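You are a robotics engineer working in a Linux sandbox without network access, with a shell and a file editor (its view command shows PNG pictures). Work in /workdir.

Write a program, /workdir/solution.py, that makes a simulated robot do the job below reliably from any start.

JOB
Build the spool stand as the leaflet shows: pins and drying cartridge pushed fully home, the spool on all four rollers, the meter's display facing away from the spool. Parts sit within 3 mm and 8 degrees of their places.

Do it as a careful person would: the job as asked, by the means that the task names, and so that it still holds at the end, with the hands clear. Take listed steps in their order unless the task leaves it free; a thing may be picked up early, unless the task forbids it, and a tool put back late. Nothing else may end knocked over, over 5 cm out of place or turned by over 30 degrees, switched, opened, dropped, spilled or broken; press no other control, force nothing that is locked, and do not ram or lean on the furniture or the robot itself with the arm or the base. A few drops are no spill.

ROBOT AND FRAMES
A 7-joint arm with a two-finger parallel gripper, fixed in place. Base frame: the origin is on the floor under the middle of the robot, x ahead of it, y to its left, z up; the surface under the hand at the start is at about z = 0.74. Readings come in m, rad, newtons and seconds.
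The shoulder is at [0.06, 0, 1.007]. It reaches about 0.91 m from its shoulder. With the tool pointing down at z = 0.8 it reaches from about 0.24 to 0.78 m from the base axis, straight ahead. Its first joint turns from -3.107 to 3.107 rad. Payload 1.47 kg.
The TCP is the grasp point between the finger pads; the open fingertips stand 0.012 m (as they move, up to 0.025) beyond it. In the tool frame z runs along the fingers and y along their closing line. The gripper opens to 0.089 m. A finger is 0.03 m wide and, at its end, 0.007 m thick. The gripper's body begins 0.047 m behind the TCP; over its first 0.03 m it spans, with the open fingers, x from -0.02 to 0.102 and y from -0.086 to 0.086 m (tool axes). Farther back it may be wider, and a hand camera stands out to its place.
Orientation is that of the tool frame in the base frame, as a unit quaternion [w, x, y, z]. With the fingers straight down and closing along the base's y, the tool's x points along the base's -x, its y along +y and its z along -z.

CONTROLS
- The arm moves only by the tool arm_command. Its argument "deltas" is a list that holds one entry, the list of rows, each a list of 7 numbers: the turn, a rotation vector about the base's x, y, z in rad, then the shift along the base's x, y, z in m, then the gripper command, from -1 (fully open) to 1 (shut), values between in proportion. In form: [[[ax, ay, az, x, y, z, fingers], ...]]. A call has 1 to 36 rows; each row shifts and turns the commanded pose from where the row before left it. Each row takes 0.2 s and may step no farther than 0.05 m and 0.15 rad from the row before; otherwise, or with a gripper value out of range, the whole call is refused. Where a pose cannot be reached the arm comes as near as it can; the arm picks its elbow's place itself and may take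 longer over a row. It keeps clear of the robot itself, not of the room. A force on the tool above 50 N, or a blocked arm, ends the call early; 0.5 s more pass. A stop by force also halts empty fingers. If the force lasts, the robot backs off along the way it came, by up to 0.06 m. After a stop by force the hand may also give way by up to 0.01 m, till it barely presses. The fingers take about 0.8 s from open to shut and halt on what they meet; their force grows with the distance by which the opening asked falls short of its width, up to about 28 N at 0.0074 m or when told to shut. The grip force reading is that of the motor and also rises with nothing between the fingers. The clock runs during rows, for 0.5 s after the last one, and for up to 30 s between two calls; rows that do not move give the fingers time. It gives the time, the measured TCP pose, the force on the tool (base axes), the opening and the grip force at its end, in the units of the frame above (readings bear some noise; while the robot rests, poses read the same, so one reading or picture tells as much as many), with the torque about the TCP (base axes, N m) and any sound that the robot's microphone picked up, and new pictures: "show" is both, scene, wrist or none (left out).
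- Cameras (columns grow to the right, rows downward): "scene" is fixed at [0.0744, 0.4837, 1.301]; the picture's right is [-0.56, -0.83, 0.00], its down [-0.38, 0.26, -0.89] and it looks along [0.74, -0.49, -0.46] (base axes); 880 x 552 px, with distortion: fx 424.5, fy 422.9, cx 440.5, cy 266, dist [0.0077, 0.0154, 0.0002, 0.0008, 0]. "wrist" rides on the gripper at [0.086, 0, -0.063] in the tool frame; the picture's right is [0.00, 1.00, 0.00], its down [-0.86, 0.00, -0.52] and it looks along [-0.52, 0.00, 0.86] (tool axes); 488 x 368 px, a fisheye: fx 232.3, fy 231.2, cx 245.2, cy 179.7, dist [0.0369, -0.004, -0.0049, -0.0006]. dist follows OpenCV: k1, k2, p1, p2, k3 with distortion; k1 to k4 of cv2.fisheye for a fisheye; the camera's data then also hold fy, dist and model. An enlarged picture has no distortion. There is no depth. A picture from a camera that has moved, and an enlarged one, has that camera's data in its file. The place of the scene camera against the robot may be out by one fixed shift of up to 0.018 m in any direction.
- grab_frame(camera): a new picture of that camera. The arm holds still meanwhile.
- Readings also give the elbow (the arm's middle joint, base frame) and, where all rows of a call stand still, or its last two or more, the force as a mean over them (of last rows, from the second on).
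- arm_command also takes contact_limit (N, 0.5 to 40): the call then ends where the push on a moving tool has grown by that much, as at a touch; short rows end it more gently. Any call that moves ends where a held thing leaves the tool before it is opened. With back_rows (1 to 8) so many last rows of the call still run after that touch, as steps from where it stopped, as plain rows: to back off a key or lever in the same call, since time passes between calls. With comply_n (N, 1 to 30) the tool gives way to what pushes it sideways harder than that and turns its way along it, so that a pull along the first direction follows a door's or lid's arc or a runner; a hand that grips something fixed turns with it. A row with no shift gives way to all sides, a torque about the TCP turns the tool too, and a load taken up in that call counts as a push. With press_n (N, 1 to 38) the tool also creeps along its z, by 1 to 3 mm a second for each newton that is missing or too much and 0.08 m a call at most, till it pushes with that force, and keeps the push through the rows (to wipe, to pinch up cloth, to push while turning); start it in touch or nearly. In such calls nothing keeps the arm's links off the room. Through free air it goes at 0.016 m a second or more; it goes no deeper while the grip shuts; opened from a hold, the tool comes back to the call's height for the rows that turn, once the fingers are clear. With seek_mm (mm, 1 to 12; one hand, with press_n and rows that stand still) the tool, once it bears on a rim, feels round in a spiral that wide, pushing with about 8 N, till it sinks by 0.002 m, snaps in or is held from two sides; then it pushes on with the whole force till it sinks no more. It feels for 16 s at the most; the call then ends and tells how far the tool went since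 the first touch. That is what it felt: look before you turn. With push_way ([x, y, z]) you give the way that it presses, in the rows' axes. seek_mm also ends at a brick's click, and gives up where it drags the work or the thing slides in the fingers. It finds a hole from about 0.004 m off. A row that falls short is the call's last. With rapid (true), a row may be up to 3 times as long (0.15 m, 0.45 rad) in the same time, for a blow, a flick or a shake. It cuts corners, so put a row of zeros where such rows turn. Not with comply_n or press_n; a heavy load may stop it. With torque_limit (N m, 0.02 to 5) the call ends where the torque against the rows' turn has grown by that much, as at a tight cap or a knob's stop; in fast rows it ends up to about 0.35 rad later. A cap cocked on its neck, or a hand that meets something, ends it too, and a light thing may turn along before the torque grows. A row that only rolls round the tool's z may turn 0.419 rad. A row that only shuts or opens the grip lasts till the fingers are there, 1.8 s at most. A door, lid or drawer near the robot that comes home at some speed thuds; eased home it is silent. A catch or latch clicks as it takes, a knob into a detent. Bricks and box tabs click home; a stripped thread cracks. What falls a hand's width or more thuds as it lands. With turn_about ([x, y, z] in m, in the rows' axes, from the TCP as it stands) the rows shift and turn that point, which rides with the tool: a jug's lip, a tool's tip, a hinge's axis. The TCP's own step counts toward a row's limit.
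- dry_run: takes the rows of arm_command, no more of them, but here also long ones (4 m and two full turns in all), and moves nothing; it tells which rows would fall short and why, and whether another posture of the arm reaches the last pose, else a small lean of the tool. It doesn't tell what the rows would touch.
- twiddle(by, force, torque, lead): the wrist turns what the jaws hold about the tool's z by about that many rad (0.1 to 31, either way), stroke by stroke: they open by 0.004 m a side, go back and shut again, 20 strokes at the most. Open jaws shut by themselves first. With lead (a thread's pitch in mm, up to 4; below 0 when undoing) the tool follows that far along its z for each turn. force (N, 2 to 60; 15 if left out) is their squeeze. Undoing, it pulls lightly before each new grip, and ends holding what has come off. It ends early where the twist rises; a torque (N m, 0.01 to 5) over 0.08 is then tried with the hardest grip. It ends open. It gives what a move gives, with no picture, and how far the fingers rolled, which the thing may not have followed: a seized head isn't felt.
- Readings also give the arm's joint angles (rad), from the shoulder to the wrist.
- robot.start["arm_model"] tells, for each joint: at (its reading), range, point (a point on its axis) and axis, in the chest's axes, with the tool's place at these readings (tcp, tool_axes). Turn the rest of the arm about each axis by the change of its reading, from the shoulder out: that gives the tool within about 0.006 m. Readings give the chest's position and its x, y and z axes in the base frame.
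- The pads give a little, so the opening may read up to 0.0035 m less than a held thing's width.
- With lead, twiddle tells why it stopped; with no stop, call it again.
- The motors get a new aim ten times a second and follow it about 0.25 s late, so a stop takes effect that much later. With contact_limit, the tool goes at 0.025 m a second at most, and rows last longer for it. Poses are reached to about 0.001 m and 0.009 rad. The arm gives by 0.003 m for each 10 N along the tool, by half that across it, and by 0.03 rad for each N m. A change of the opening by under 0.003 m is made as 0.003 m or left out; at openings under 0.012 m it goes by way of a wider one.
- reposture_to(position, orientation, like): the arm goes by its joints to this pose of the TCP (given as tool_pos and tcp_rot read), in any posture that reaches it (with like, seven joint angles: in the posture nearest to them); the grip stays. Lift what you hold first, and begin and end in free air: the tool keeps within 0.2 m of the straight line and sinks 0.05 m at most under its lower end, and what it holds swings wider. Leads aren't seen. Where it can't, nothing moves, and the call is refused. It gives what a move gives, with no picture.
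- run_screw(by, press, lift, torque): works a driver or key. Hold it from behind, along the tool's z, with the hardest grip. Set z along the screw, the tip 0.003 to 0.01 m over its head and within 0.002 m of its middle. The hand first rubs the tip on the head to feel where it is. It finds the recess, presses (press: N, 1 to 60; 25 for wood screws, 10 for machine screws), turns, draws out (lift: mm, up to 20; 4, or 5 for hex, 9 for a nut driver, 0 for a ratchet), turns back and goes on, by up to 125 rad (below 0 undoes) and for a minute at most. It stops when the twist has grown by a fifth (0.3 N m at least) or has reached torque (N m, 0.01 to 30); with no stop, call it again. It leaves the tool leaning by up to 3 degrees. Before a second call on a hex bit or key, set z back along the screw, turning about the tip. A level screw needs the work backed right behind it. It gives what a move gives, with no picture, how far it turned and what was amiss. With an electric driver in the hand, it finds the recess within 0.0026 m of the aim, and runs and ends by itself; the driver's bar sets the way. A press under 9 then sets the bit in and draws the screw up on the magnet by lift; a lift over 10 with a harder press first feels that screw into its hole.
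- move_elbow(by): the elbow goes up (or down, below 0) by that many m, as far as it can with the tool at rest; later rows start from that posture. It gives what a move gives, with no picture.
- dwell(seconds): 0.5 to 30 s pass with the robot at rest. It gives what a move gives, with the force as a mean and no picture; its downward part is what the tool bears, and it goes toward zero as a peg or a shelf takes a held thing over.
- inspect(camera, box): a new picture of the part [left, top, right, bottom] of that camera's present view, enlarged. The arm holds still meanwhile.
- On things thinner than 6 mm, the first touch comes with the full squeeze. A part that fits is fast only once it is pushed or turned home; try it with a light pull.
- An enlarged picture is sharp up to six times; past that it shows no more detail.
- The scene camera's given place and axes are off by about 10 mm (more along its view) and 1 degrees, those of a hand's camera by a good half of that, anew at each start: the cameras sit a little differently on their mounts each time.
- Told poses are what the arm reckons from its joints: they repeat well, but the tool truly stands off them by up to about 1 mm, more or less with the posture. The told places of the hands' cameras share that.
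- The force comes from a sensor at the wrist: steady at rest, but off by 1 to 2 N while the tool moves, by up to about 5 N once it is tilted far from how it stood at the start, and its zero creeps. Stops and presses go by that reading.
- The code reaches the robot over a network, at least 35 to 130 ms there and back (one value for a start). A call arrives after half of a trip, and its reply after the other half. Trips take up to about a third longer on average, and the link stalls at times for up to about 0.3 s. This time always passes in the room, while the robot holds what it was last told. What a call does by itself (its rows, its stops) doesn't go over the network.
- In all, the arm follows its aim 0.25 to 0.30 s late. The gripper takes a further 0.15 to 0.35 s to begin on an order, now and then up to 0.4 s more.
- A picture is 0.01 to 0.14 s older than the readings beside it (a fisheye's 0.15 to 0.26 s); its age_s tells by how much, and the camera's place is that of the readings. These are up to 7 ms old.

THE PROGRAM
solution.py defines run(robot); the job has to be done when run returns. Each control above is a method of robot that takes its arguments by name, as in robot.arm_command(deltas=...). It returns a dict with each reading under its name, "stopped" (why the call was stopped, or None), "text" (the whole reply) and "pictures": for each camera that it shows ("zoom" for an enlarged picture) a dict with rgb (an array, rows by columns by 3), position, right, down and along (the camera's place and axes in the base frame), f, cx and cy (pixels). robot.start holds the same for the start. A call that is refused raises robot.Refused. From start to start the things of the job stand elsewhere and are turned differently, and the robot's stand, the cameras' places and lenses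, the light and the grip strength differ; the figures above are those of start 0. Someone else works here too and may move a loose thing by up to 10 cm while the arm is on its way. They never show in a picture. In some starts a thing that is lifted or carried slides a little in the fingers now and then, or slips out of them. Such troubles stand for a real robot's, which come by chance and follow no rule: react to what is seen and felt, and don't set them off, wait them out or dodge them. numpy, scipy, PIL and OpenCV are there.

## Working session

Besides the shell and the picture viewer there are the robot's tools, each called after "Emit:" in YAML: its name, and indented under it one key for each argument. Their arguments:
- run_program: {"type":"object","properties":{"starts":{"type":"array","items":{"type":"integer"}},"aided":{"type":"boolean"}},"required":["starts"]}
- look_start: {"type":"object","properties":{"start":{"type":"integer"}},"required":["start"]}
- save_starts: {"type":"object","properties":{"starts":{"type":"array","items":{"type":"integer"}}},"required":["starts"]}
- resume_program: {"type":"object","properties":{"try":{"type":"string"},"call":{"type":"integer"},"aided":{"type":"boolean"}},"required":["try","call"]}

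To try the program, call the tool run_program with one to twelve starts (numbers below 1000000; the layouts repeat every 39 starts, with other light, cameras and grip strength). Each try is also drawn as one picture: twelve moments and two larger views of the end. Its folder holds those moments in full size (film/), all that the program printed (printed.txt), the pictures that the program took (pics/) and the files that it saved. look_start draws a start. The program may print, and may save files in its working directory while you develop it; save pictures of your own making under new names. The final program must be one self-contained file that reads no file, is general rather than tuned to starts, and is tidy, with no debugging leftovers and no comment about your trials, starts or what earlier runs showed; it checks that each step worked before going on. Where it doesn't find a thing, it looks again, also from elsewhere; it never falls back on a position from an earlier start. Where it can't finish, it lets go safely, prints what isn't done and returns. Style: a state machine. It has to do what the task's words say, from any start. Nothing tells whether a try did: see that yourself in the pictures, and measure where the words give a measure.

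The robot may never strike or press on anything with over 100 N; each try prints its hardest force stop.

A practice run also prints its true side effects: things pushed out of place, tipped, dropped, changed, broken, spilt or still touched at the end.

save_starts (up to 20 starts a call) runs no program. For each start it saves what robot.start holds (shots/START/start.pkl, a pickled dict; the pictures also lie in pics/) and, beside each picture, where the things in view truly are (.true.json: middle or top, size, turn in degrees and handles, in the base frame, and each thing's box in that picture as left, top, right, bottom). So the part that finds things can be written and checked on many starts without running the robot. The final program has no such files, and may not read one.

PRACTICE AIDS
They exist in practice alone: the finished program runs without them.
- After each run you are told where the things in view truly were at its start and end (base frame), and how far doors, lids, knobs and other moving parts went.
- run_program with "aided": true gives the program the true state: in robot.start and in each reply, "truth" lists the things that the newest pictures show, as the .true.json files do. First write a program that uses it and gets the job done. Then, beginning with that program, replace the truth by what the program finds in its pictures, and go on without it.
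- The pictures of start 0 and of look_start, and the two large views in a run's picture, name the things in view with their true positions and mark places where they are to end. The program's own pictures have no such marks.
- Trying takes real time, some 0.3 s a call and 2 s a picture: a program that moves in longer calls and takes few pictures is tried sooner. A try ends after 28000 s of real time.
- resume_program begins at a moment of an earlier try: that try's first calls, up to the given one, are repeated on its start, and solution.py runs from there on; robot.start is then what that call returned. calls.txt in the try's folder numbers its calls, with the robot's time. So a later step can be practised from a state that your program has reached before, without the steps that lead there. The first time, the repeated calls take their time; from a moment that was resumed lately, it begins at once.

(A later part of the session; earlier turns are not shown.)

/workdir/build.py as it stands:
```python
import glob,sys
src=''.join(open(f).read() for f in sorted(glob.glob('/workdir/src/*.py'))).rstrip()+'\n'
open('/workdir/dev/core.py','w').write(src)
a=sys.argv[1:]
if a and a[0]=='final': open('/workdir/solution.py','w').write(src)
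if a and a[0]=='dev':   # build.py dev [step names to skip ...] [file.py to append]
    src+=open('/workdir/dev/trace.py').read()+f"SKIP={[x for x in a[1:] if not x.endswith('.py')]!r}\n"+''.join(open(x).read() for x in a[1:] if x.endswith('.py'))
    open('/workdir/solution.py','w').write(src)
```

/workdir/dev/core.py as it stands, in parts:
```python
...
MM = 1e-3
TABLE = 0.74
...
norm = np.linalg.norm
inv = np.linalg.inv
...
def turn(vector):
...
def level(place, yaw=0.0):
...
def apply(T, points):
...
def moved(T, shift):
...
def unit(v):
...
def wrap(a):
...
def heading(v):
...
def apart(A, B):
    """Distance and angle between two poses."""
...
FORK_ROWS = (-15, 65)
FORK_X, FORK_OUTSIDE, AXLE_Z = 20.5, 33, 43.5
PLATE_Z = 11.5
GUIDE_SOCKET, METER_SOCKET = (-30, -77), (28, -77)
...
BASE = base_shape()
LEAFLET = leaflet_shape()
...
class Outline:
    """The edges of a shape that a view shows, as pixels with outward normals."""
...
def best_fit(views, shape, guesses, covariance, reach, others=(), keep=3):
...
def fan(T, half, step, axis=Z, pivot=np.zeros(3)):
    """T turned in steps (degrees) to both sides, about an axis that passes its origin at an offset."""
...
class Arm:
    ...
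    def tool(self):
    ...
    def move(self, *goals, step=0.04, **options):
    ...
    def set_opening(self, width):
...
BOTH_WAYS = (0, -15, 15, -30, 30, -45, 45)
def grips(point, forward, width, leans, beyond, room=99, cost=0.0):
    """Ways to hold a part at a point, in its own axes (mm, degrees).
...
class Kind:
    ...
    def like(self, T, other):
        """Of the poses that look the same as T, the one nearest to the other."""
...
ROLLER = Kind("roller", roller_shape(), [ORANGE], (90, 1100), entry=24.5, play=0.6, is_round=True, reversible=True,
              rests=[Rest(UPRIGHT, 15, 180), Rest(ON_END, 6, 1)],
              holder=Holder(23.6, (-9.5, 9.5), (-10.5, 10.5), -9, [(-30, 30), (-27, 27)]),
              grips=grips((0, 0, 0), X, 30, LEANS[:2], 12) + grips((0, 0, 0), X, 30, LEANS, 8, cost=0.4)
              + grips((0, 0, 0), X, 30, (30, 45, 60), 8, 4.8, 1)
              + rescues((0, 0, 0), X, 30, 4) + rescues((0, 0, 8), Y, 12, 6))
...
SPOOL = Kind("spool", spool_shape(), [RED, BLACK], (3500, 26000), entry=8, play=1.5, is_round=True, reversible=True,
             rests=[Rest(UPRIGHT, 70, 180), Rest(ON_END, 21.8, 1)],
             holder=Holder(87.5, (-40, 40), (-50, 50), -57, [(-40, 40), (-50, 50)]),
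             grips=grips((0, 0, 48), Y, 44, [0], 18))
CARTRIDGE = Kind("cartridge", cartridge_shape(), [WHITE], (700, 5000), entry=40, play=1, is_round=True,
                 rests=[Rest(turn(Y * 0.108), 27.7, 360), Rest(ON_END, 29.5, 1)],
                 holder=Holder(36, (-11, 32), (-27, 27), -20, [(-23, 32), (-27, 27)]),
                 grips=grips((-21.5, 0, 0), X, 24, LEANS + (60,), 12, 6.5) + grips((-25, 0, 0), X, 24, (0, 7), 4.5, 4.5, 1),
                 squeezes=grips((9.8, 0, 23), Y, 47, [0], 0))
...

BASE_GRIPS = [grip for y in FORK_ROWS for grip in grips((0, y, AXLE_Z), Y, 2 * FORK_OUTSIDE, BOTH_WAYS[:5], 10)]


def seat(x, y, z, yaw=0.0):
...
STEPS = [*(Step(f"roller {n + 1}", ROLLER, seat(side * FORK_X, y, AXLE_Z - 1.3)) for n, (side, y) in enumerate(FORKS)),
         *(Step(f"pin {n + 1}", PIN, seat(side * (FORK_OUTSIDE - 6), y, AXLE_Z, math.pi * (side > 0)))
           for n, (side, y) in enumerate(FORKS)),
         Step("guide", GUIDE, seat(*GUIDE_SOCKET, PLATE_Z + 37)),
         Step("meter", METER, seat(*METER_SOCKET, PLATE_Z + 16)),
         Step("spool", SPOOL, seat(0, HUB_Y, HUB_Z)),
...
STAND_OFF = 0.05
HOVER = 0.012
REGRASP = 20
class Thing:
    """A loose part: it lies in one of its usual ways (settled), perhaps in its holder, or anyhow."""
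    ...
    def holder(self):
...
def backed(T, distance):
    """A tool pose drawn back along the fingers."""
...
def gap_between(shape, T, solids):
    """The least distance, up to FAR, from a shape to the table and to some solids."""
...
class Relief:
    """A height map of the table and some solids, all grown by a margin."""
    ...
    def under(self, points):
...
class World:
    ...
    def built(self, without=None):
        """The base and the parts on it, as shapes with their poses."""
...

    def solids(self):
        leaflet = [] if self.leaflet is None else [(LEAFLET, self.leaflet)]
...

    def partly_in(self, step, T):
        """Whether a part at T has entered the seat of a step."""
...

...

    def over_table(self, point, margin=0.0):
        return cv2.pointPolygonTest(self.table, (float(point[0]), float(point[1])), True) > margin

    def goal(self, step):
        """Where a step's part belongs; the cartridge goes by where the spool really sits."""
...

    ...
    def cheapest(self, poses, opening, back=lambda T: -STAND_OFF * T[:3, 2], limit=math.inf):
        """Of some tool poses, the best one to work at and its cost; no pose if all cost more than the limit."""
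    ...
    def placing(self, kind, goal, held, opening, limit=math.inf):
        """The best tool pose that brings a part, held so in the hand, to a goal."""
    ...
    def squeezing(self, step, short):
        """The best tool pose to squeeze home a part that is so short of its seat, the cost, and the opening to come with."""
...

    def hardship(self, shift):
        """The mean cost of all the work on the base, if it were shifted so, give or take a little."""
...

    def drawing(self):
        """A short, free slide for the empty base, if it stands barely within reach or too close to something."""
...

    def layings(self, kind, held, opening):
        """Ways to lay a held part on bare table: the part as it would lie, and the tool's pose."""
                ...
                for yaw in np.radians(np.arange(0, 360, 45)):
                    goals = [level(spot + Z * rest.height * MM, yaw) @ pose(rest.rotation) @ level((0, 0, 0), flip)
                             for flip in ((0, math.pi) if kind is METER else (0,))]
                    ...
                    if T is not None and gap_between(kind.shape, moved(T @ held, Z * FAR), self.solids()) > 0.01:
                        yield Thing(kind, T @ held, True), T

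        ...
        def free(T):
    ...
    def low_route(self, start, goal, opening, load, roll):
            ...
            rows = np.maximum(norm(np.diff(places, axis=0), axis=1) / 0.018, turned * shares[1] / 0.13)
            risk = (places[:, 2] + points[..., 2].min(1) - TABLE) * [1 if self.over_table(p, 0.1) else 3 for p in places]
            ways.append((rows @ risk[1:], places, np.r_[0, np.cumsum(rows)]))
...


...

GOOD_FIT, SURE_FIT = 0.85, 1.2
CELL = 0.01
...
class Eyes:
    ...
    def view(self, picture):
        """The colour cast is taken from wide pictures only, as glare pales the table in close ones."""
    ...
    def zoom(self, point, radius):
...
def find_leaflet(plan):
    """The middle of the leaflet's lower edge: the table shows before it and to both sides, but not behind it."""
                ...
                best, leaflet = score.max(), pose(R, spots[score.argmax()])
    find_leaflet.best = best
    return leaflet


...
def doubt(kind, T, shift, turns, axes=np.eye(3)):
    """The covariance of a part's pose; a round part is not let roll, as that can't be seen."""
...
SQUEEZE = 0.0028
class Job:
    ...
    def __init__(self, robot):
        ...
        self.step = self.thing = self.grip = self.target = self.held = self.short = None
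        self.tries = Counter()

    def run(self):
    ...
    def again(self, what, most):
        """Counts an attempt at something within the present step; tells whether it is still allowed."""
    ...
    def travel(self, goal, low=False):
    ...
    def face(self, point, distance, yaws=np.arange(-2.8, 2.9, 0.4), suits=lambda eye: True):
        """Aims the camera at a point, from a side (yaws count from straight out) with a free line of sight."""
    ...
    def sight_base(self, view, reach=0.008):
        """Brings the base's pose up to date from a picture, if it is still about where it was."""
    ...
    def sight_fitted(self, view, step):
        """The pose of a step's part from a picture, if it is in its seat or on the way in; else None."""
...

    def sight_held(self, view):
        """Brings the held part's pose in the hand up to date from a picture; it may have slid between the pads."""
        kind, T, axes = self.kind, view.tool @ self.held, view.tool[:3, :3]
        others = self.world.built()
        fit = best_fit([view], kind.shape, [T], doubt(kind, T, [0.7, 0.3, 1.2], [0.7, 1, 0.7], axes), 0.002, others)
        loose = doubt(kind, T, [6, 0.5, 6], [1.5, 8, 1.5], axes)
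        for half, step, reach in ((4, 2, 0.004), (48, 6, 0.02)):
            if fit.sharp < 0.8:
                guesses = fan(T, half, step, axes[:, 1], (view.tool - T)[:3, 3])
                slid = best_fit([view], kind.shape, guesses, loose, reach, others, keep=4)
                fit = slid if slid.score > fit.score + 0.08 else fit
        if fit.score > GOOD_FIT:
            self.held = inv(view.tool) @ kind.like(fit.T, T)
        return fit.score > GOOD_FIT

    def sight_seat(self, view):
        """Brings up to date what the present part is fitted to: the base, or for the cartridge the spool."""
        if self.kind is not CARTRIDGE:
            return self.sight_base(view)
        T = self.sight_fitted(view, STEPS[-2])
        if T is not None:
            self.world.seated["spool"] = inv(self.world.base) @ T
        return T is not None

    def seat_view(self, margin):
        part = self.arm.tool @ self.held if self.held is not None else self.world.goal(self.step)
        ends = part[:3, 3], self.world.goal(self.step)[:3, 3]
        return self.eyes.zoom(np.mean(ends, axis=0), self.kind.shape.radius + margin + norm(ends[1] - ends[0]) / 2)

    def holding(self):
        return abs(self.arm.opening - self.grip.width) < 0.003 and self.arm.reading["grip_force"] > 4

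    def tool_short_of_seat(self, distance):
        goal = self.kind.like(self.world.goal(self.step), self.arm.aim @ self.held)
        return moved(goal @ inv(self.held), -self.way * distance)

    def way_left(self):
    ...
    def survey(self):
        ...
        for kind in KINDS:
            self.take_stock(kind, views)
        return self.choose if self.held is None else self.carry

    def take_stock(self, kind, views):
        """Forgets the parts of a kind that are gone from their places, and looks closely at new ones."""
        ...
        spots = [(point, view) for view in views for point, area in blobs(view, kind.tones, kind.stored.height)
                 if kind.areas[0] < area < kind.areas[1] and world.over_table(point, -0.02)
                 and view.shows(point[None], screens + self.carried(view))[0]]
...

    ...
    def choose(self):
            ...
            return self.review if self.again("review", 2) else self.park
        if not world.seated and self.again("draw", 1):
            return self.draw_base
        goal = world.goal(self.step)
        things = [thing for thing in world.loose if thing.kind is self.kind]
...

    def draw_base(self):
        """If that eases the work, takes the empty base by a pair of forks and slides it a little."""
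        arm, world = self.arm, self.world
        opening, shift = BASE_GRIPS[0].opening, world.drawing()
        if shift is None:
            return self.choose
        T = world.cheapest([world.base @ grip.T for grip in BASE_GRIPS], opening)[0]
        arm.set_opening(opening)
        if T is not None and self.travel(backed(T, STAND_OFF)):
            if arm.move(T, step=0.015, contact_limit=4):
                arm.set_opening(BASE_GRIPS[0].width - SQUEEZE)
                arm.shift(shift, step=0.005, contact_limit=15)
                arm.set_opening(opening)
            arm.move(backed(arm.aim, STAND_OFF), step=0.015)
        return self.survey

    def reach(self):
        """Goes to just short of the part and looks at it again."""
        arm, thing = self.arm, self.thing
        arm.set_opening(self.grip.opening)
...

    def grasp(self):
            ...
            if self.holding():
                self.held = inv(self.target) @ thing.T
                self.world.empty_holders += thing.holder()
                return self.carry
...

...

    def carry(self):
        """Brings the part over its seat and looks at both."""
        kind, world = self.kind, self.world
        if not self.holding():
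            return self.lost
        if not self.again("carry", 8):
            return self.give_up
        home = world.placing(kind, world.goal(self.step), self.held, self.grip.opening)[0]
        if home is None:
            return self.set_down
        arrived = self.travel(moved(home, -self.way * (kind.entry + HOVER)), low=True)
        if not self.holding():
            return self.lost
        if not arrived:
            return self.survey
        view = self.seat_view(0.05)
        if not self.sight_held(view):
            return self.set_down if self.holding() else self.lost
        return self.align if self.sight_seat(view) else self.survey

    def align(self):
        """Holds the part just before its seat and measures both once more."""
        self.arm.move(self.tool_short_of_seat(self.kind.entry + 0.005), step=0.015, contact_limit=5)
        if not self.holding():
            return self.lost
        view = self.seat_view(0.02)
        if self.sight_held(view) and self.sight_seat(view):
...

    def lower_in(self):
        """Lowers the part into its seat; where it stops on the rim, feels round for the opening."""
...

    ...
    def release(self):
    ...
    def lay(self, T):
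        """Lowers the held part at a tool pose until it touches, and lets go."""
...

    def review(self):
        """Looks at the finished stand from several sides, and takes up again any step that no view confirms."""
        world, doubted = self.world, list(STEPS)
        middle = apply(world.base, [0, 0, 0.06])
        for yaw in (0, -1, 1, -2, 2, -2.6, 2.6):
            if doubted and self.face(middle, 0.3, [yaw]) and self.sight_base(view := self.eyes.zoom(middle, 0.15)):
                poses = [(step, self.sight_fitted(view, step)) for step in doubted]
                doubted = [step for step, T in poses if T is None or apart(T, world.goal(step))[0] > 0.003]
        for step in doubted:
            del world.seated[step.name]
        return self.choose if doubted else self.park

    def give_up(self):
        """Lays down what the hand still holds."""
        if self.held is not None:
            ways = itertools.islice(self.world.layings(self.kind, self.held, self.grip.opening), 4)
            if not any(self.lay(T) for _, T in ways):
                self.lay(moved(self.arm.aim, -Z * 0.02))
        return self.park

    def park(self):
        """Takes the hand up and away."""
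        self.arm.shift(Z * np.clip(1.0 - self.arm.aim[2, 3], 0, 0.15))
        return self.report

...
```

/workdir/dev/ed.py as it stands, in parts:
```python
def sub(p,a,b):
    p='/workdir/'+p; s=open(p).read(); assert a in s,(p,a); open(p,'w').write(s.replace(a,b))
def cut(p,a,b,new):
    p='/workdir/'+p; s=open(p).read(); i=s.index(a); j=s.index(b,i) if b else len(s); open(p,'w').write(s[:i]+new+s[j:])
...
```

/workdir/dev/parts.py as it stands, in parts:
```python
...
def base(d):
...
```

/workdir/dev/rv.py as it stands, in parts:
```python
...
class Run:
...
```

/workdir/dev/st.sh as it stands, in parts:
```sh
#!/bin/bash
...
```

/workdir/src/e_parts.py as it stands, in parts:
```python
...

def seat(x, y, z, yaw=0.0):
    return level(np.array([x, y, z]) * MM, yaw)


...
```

View /workdir/dev/a.png

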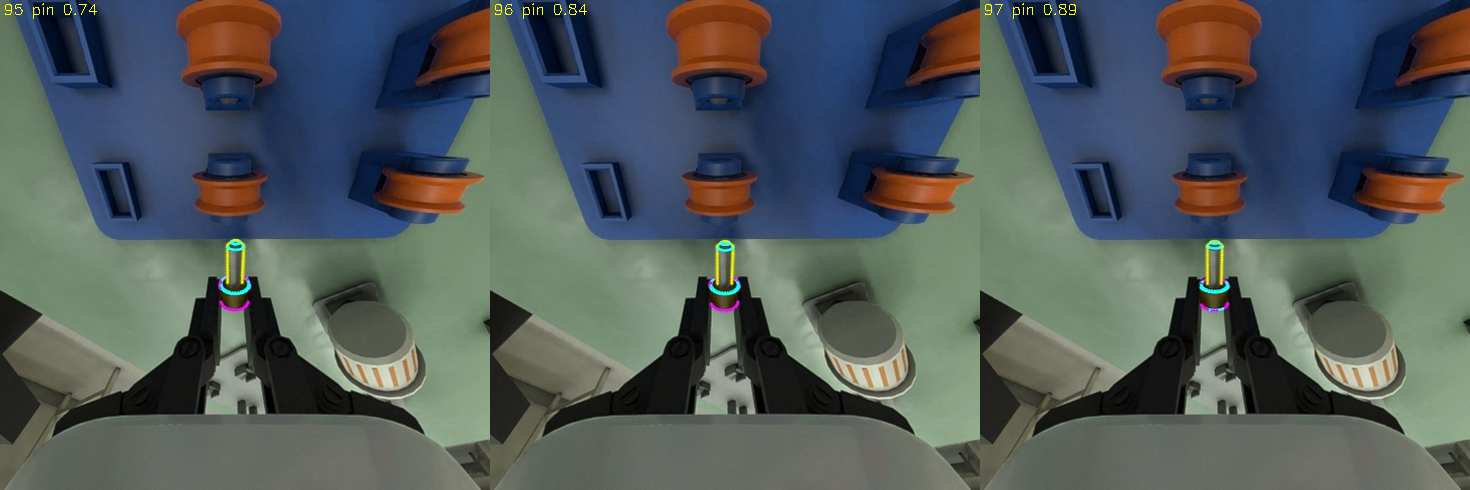

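```bash
cd /workdir && cat > dev/e1.py <<'EOF'
from ed import *
# ---- base grips
sub(E,'''BASE_GRIPS = [grip for y in FORK_ROWS for grip in grips((0, y, AXLE_Z), Y, 2 * FORK_OUTSIDE, BOTH_WAYS[:5], 10)]
''','''BASE_GRIPS = [*(grip for y in FORK_ROWS for grip in grips((0, y, AXLE_Z), Y, 2 * FORK_OUTSIDE, BOTH_WAYS[:5], 10)),
              *grips((*GUIDE_SOCKET, 19.5), X, 18.6, [0], 5.5, cost=1),
              *grips((*GUIDE_SOCKET, 19.5), Y, 24.6, [0], 5.5, cost=1)]
''')
cut(F,'    def hardship(self, shift):','    def layings(','''    def shifted(self, shift):
        """A copy in which the base stands somewhere else."""
        trial = copy.copy(self)
        trial.base, trial.seated = moved(self.base, shift), dict(self.seated)
        return trial

    def hardship(self, shift):
        """The mean cost of the work still to do on the base, if it were shifted so, give or take a little."""
        total = 0.0
        for error in (X, Y, -X, -Y):
            trial = self.shifted(shift + 0.007 * error)
            for step in (step for step in STEPS if step.name not in self.seated):
                kind, least = step.kind, REGRASP
                taken = [thing for thing in trial.loose if thing.kind is kind]
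                trial.loose = [thing for thing in trial.loose if thing not in taken]
                trial.empty_holders = trial.empty_holders + [holder for thing in taken for holder in thing.holder()]
                for grip in kind.grips[:12]:
                    cost = trial.placing(kind, trial.goal(step), inv(grip.T), grip.opening, least - grip.cost)[1]
                    least = min(least, cost + grip.cost)
                total += least + (min(trial.squeezing(step, 0.002)[1], 5) if kind.pushed else 0)
                trial.seated[step.name] = step.seat
        return total / 4

    def base_grip(self, shift):
        """The best grip to slide the base by; None if there is none, or if the way isn't free."""
        others = self.solids()[1:] if self.leaflet is None else self.solids()[:1] + self.solids()[2:]
        others = [(shape, T) for shape, T in self.solids() if not any(T is own for _, own in self.built())]
        return None

    def drawing(self):
        """A short slide for the base and the grip for it, if it stands barely within reach or too near to something."""
        best, least = None, self.hardship(np.zeros(3)) - 1.5
        others = self.around()
        relief = Relief(others, 0.008)
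        for length, yaw in itertools.product((0.03, 0.045, 0.015), np.radians([0, -40, 40, -80, 80, -130, 130, 180])):
            shift = turn(Z * yaw) @ unit(self.base[:3, 3] * [-1, -1, 0]) * length
            trial = self.shifted(shift)
            outline = apply(trial.base, BASE.sparse)
            if (least > 3.5 and relief.under(outline).max() < TABLE + 0.009 and self.over_table(trial.base[:3, 3], 0.13)
                    and gap_between(BASE, moved(self.base, shift / 2), others) > MM
                    and (cost := self.hardship(shift)) < least):
                costs = [grip.cost + max(world.cheapest([world.base @ grip.T], grip.opening)[1] for world in (self, trial))
                         for grip in BASE_GRIPS]
                if min(costs) < math.inf:
                    best, least = (shift, BASE_GRIPS[np.argmin(costs)]), cost
        return best

''')
cut(F,'    def base_grip(self, shift):','    def drawing(self):','')
cut(F,'    def solids(self):','    def partly_in','''    def around(self):
        """All else on the table, as shapes with their poses."""
        leaflet = [] if self.leaflet is None else [(LEAFLET, self.leaflet)]
        holders = [holder for thing in self.loose for holder in thing.holder()] + self.empty_holders
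        return leaflet + holders + [(thing.kind.shape, thing.T) for thing in self.loose]

    def solids(self):
        return self.built() + self.around()

''')
sub(F,"goals = [level(spot + Z * rest.height * MM, yaw)","goals = [level(spot + Z * (rest.height + 3) * MM, yaw)")
sub(F,"yield Thing(kind, T @ held, True), T","yield Thing(kind, moved(T @ held, -Z * 3 * MM), True), T")
sub(G,"    find_leaflet.best = best\n","")
sub(G,"GOOD_FIT, SURE_FIT = 0.85, 1.2","FAIR_FIT, GOOD_FIT, SURE_FIT = 0.7, 0.85, 1.2")
# ---- job
sub(H,"        self.tries = Counter()\n","        self.tries, self.attempts, self.surveyed = Counter(), 0, False\n")
cut(H,'    def sight_held(self, view):','    def holding(self):','''    def sight_held(self, view):
        """Brings the held part's pose in the hand up to date from a picture; tells whether it is about where it was."""
        kind, T, axes = self.kind, view.tool @ self.held, view.tool[:3, :3]
        others = self.world.built()
        fit = best_fit([view], kind.shape, [T], doubt(kind, T, [0.7, 0.3, 1.2], [0.7, 1, 0.7], axes), 0.002, others)
        loose = doubt(kind, T, [6, 0.5, 6], [1.5, 8, 1.5], axes)
        for half, step, reach, margin in ((4, 2, 0.004, 0.08), (48, 6, 0.02, 0.15)):
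            if fit.sharp < 0.8:
                guesses = fan(T, half, step, axes[:, 1], (view.tool - T)[:3, 3])
                slid = best_fit([view], kind.shape, guesses, loose, reach, others, keep=4)
                fit = slid if slid.score > max(fit.score, GOOD_FIT) + margin else fit
        if fit.score < FAIR_FIT:
            return False
        self.held = inv(view.tool) @ kind.like(fit.T, T)
        distance, turned = apart(view.tool @ self.held, T)
        return distance < 0.004 and turned < 0.09

    def sight_seat(self, view):
        """Brings up to date what the present part is fitted to: the base, and for the cartridge the spool on it."""
        found = self.sight_base(view)
        if self.kind is CARTRIDGE and (T := self.sight_fitted(view, STEPS[-2])) is not None:
            self.world.seated["spool"] = inv(self.world.base) @ T
            return True
        return found

    def seat_view(self, wide=False):
        """A picture of the present part and its seat; a wide one, as for the large parts, takes in more of the base."""
        part = self.arm.tool @ self.held if self.held is not None else self.world.goal(self.step)
        ends = part[:3, 3], self.world.goal(self.step)[:3, 3]
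        margin = 0.05 if wide or self.kind is SPOOL else 0.035 if self.kind is CARTRIDGE else 0.02
        return self.eyes.zoom(np.mean(ends, axis=0), self.kind.shape.radius + margin + norm(ends[1] - ends[0]) / 2)

    def held_view(self):
        return self.eyes.zoom(apply(self.arm.tool, self.held[:3, 3]), self.kind.shape.radius + 0.02)

''')
s=open('/workdir/'+H).read().replace('self.seat_view(0.02)','self.seat_view()'); open('/workdir/'+H,'w').write(s)
sub(H,'''            self.take_stock(kind, views)
''','''            self.take_stock(kind, views)
        self.surveyed = True
''')
sub(H,'''        if not world.seated and self.again("draw", 1):
            return self.draw_base
''','''        if self.surveyed and "guide" not in world.seated:
            return self.draw_base
''')
cut(H,'    def draw_base(self):','    def reach(self):','''    def draw_base(self):
        """If that eases the work still to do, takes hold of the base and slides it a little."""
        arm, world = self.arm, self.world
        self.surveyed, plan = False, world.drawing()
        if plan is None or not self.again("draw", 2):
            return self.choose
        shift, grip = plan
        arm.set_opening(grip.opening)
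        if (self.travel(backed(world.base @ grip.T, STAND_OFF))
                and self.sight_base(self.eyes.zoom(apply(world.base, grip.T[:3, 3]), 0.1))):
            T = world.base @ grip.T
            if arm.move(backed(T, STAND_OFF - 0.005), T, step=0.015, contact_limit=4):
                arm.set_opening(grip.width - SQUEEZE)
                arm.shift(shift, step=0.005, contact_limit=15)
                arm.set_opening(grip.opening)
            arm.move(backed(arm.aim, STAND_OFF), step=0.015)
        return self.survey

''')
sub(H,"                self.held = inv(self.target) @ thing.T\n","                self.held, self.attempts = inv(self.target) @ thing.T, 0\n")
cut(H,'    def carry(self):','    def lower_in(self):','''    def carry(self):
        """Brings the part over its seat and looks for the seat."""
        kind, world = self.kind, self.world
        if not self.holding():
            return self.lost
        if not self.again("carry", 14):
            return self.give_up
        home = world.placing(kind, world.goal(self.step), self.held, self.grip.opening)[0]
        if home is None or self.attempts >= 4:
            return self.set_down
        arrived = self.travel(moved(home, -self.way * (kind.entry + HOVER)), low=True)
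        if not self.holding():
            return self.lost
        return self.align if arrived and self.sight_seat(self.seat_view(wide=True)) else self.survey

    def align(self):
        """Sees how the part lies in the hand, holds it just before its seat and measures both once more."""
        self.attempts += 1
        if self.sight_held(self.held_view()):
            self.arm.move(self.tool_short_of_seat(self.kind.entry + 0.005), step=0.015, contact_limit=5)
            if self.holding() and self.sight_held(view := self.seat_view()) and self.sight_seat(view):
                return self.slide_in if self.kind.pushed else self.lower_in
            self.arm.shift(-self.way * HOVER)
        return self.carry

''')
cut(H,'    def review(self):','    def park(self):','''    def review(self):
        """Looks at the finished stand from several sides, and takes up again any step whose seat shows no part."""
        world = self.world
        middle, doubted = apply(world.base, [0, 0, 0.06]), {step.name: False for step in STEPS if step.kind is not ROLLER}
        for yaw in (0, -1, 1, -2, 2, -2.6, 2.6):
            if doubted and self.face(middle, 0.3, [yaw]) and self.sight_base(view := self.eyes.zoom(middle, 0.15)):
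                for step in (step for step in STEPS if step.name in doubted):
                    goal, T = world.goal(step), self.sight_fitted(view, step)
                    doubted[step.name] |= Outline(view, step.kind.shape, goal, world.built(step)).seen > 0.2
                    if T is not None and apart(T, goal)[0] < 0.003:
                        del doubted[step.name]
        world.seated = {name: T for name, T in world.seated.items() if not doubted.get(name)}
        return self.choose if any(doubted.values()) else self.park

    def give_up(self):
        """Lays down what the hand still holds: on a bare spot, or else right where it is."""
        if self.held is not None:
            ways = itertools.islice(self.world.layings(self.kind, self.held, self.grip.opening), 4)
            if not any(self.lay(T) for _, T in ways):
                self.arm.shift(Z * (TABLE - self.arm.aim[2, 3]), step=0.004, contact_limit=3)
                self.release()
        return self.park

''')
EOF
PYTHONPATH=dev python3 dev/e1.py && python3 build.py dev && cat > dev/t17.py <<'EOF'
from lay import *
import time
def f(k):
    w=world(k); t0=time.time(); h=w.hardship(np.zeros(3)); t1=time.time(); d=w.drawing(); g=d and d[1]; d=d and d[0]
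    if h>4.2 or d is not None: print(k,'%.1f'%h,None if d is None else ('%.0f'%math.degrees(wrap(heading(d)-heading(-w.base[:3,3]))),'%.0fmm'%(norm(d)*1e3),'%.1f'%w.hardship(d),g.width),'%.1fs %.0fs'%(t1-t0,time.time()-t0),flush=True)
    return d
if __name__=='__main__':
    from multiprocessing import Pool
    pickle.dump(Pool(2).map(f,range(39),1),open('draws.pkl','wb'))
EOF
cd dev && time python3 t17.py
```

```text
2 12.0 ('0', '30mm', '2.0', 0.066) 6.6s 21s
4 12.5 ('0', '30mm', '2.2', 0.066) 4.2s 16s
5 17.1 ('0', '30mm', '3.1', 0.066) 5.4s 19s
14 26.5 ('0', '30mm', '1.8', 0.066) 3.2s 13s
13 12.9 ('40', '30mm', '2.6', 0.066) 7.2s 42s
21 12.7 ('0', '30mm', '2.3', 0.066) 8.1s 25s
25 7.2 ('0', '30mm', '1.8', 0.066) 7.3s 23s
28 21.3 ('40', '30mm', '2.7', 0.066) 5.1s 19s
33 9.2 None 4.1s 8s
37 21.4 None 4.2s 17s
real	3m35.712s
user	6m58.244s
sys	0m0.263s
```

```bash
cd /workdir/dev && cat > t19.py <<'EOF'
from lay import *
for k in (33,37):
    w=world(k); others=w.around(); relief=Relief(others,0.008)
    for length,yaw in itertools.product((0.03,),np.radians([0,-40,40,-80,80])):
        shift=turn(Z*yaw)@unit(w.base[:3,3]*[-1,-1,0])*length; t=w.shifted(shift)
        print(k,round(math.degrees(yaw)),'%.3f'%(relief.under(apply(t.base,BASE.sparse)).max()-TABLE),'%.3f'%cv2.pointPolygonTest(w.table,tuple(map(float,t.base[:2,3])),True),'%.4f'%gap_between(BASE,moved(w.base,shift/2),others),
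          [round(min(x.cheapest([x.base@g.T],g.opening)[1] for g in BASE_GRIPS),1) for x in (w,t)])
EOF
python3 t19.py
```

```text
33 0 0.008 0.037 0.0035 [np.float64(0.0), np.float64(0.0)]
33 -40 0.008 0.030 0.0035 [np.float64(0.0), np.float64(0.0)]
33 40 0.008 0.030 0.0035 [np.float64(0.0), np.float64(0.0)]
33 -80 0.008 0.013 0.0035 [np.float64(0.0), np.float64(0.0)]
33 80 0.008 0.012 0.0035 [np.float64(0.0), np.float64(0.0)]
37 0 0.008 0.116 0.0035 [np.float64(0.0), np.float64(0.0)]
37 -40 0.008 0.099 0.0035 [np.float64(0.0), np.float64(0.0)]
37 40 0.008 0.122 0.0035 [np.float64(0.0), np.float64(0.0)]
37 -80 0.008 0.078 0.0035 [np.float64(0.0), np.float64(0.0)]
37 80 0.008 0.113 0.0035 [np.float64(0.0), np.float64(0.0)]
```

```bash
cd /workdir && cat > dev/e1.py <<'EOF'
from ed import *
cut(F,'    def over_table(','    def goal(self','''    def inland(self, point):
        """How far a point lies inside the table's edge."""
        return cv2.pointPolygonTest(self.table, (float(point[0]), float(point[1])), True)

''')
sub(F,"[1 if self.over_table(p, 0.1) else 3 for p in places]","[1 if self.inland(p) > 0.1 else 3 for p in places]")
sub(H,"world.over_table(point, -0.02)","world.inland(point) > -0.02")
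cut(F,'    def drawing(self):','    def layings(','''    def drawing(self):
        """A short slide for the base and the grip for it, if it stands barely within reach or too near to something."""
        best, least, others = None, self.hardship(np.zeros(3)) - 1.5, self.around()
        relief, inland = Relief(others, 0.008), min(0.13, self.inland(self.base[:3, 3]))
        for length, yaw in itertools.product((0.03, 0.045, 0.015), np.radians([0, -40, 40, -80, 80, -130, 130, 180])):
            shift = turn(Z * yaw) @ unit(self.base[:3, 3] * [-1, -1, 0]) * length
            trial = self.shifted(shift)
            free = (relief.under(apply(trial.base, BASE.sparse)).max() < TABLE + 0.009
                    and gap_between(BASE, moved(self.base, shift / 2), others) > MM
                    and self.inland(trial.base[:3, 3]) > inland)
            if least > 3.5 and free and (cost := self.hardship(shift)) < least:
                costs = [grip.cost + max(world.cheapest([world.base @ grip.T], grip.opening)[1] for world in (self, trial))
                         for grip in BASE_GRIPS]
                if min(costs) < math.inf:
                    best, least = (shift, BASE_GRIPS[np.argmin(costs)]), cost
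        return best

''')
EOF
PYTHONPATH=dev python3 dev/e1.py && python3 build.py dev && grep -n over_table -r src dev/*.py | grep -v core.py; cd dev; dev=1; ./st.sh 028_start37 8; cat > t19.py <<'EOF'
from lay import *
import time
for k in (33,37):
    w=world(k); d=w.drawing(); print(k,d and (d[0],d[1].width))
S,st=pickle.load(open(Run('028_start37').d+'/snaps.pkl','rb'))
for (c,n),s in S.items():
    if n=='survey': print(c,n,s['step'],s['base'] is not None and show(s['base']))
EOF
python3 t19.py
```

```text
dev/e1.py:2:cut(F,'    def over_table(','    def goal(self','''    def inland(self, point):
dev/e1.py:7:sub(F,"[1 if self.over_table(p, 0.1) else 3 for p in places]","[1 if self.inland(p) > 0.1 else 3 for p in places]")
dev/e1.py:8:sub(H,"world.over_table(point, -0.02)","world.inland(point) > -0.02")
dev/sol_023.py:913:    def over_table(self, point, margin=0.0):
dev/sol_023.py:1377:                 if kind.areas[0] < area < kind.areas[1] and world.over_table(point, -0.02)
dev/t6.py:11:        sp=[(p,a) for v in V for p,a in blobs(v,k.tones,k.rests[0].height) if w.over_table(p,-.02) and v.shows(p[None],[(LEAFLET,leaf)])[0]]
[roller 1] draw_base:55 survey:60 choose:69 reach:69 grasp:73 carry:75 align:77 lower_in:79 release:82 check:84 choose:85 
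[roller 2] reach:85 grasp:89 carry:91 align:93 lower_in:95 release:98 check:100 choose:101 
[roller 3] reach:101 grasp:105 carry:107 align:109 lower_in:111 release:114 check:116 choose:117 
[roller 4] survey:117 choose:128 reach:128 grasp:132 carry:134 align:136 lower_in:138 release:141 check:143 choose:144 
[pin 1] reach:144 grasp:148 carry:150 align:152 slide_in:154 release:163 check:165 press_home:166 check:173 choose:174 
[pin 2] reach:174 grasp:178 carry:180 align:184 slide_in:186 release:195 check:197 press_home:198 check:207 choose:208 
[pin 3] reach:208 grasp:212 carry:214 align:216 slide_in:218 release:227 check:229 press_home:230 check:237 choose:238 
[pin 4] reach:238 grasp:243 carry:245 set_down:245 survey:249 choose:262 reach:262 grasp:266 carry:268 set_down:268 survey:274 choose:287 reach:287 grasp:291 carry:293 set_down:293 survey:297 choose:317 reach:317 grasp:321 carry:323 set_down:323 survey:327 choose:348 reach:348 grasp:352 carry:354 set_down:354 give_up:354 park:359 report:360 
33 (array([-0.02, -0.02,  0.  ]), 0.066)
37 (array([-0.03, -0.03,  0.  ]), 0.066)
16 survey None [529.3 475.9 740. ] [  0.    0.  -50.9]
60 survey roller 1 [529.3 475.9 740. ] [  0.    0.  -50.9]
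117 survey roller 4 [505.  410.7 740. ] [  0.    0.  -51.8]
249 survey pin 4 [504.1 410.6 740. ] [ -0.   -0.  -52.6]
274 survey pin 4 [504.1 410.6 740. ] [ -0.   -0.  -52.6]
297 survey pin 4 [504.1 410.6 740. ] [ -0.   -0.  -52.6]
327 survey pin 4 [504.1 410.6 740. ] [ -0.   -0.  -52.6]
```

```bash
cd /workdir/dev; cat > t19.py <<'EOF'
from lay import *
import time
def f(c):
    w,s=snap('028_start37',c,'choose'); t0=time.time(); h=w.hardship(np.zeros(3)); d=w.drawing(); print(c,'%.1f'%h,d and (d[0]*1e3,d[1].width,w.hardship(d[0])),'%.0fs'%(time.time()-t0),flush=True)
if __name__=='__main__':
    from multiprocessing import Pool
    Pool(2).map(f,[69,262])
EOF
python3 t19.py; python3 t17.py
```

```text
262 21.4 (array([ 0.44, 30.  ,  0.  ]), 0.0246, np.float64(1.4659343270967855)) 31s
69 32.3 (array([-34.04,  29.43,   0.  ]), 0.066, np.float64(1.8782564629873568)) 61s
2 12.0 ('0', '30mm', '2.0', 0.066) 5.7s 19s
4 12.5 ('0', '30mm', '2.2', 0.066) 3.6s 14s
5 17.1 ('0', '30mm', '3.1', 0.066) 5.0s 19s
14 26.5 ('0', '30mm', '1.8', 0.066) 3.0s 12s
13 12.9 ('40', '30mm', '2.6', 0.066) 6.8s 40s
21 12.7 ('0', '30mm', '2.3', 0.066) 7.0s 22s
25 7.2 ('0', '30mm', '1.8', 0.066) 6.3s 20s
28 21.3 ('40', '30mm', '2.7', 0.066) 4.8s 19s
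33 9.2 ('0', '30mm', '2.4', 0.066) 4.1s 16s
37 21.4 ('0', '45mm', '1.9', 0.066) 4.5s 43s
```

```bash
cd /workdir && cat > dev/e1.py <<'EOF'
from ed import *
sub(F,'''        relief, inland = Relief(others, 0.008), min(0.13, self.inland(self.base[:3, 3]))
''','''        relief, inland = Relief(others, 0.008), min(0.13, self.inland(self.base[:3, 3]))
        holds = GUIDED_GRIPS if "guide" in self.seated else BASE_GRIPS
''')
sub(F,'''                         for grip in BASE_GRIPS]''','''                         for grip in holds]''')
sub(F,"BASE_GRIPS[np.argmin(costs)]","holds[np.argmin(costs)]")
cut(E,'BASE_GRIPS = ','def seat(','')
s=open('/workdir/'+E).read().rstrip()+'''

BASE_GRIPS = [*(grip for y in FORK_ROWS for grip in grips((0, y, AXLE_Z), Y, 2 * FORK_OUTSIDE, BOTH_WAYS[:5], 10)),
              *grips((*GUIDE_SOCKET, 19.5), X, 18.6, [0], 5.5, cost=1),
              *grips((*GUIDE_SOCKET, 19.5), Y, 24.6, [0], 5.5, cost=1)]
GUIDED_GRIPS = grips((*GUIDE_SOCKET, PLATE_Z + 63), X, 12, BOTH_WAYS[:5], 14)


'''
open('/workdir/'+E,'w').write(s)
sub(H,'''if self.surveyed and "guide" not in world.seated:''','''if self.surveyed:''')
EOF
PYTHONPATH=dev python3 dev/e1.py && python3 build.py dev && grep -n "^KINDS" -A6 src/e_parts.py
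```

```text
97:KINDS = [SPOOL, CARTRIDGE, ROLLER, PIN, GUIDE, METER]
98-
99-def seat(x, y, z, yaw=0.0):
100-    return level(np.array([x, y, z]) * MM, yaw)
101-
102-
103-FORKS = [(side, y) for y in FORK_ROWS for side in (-1, 1)]
```

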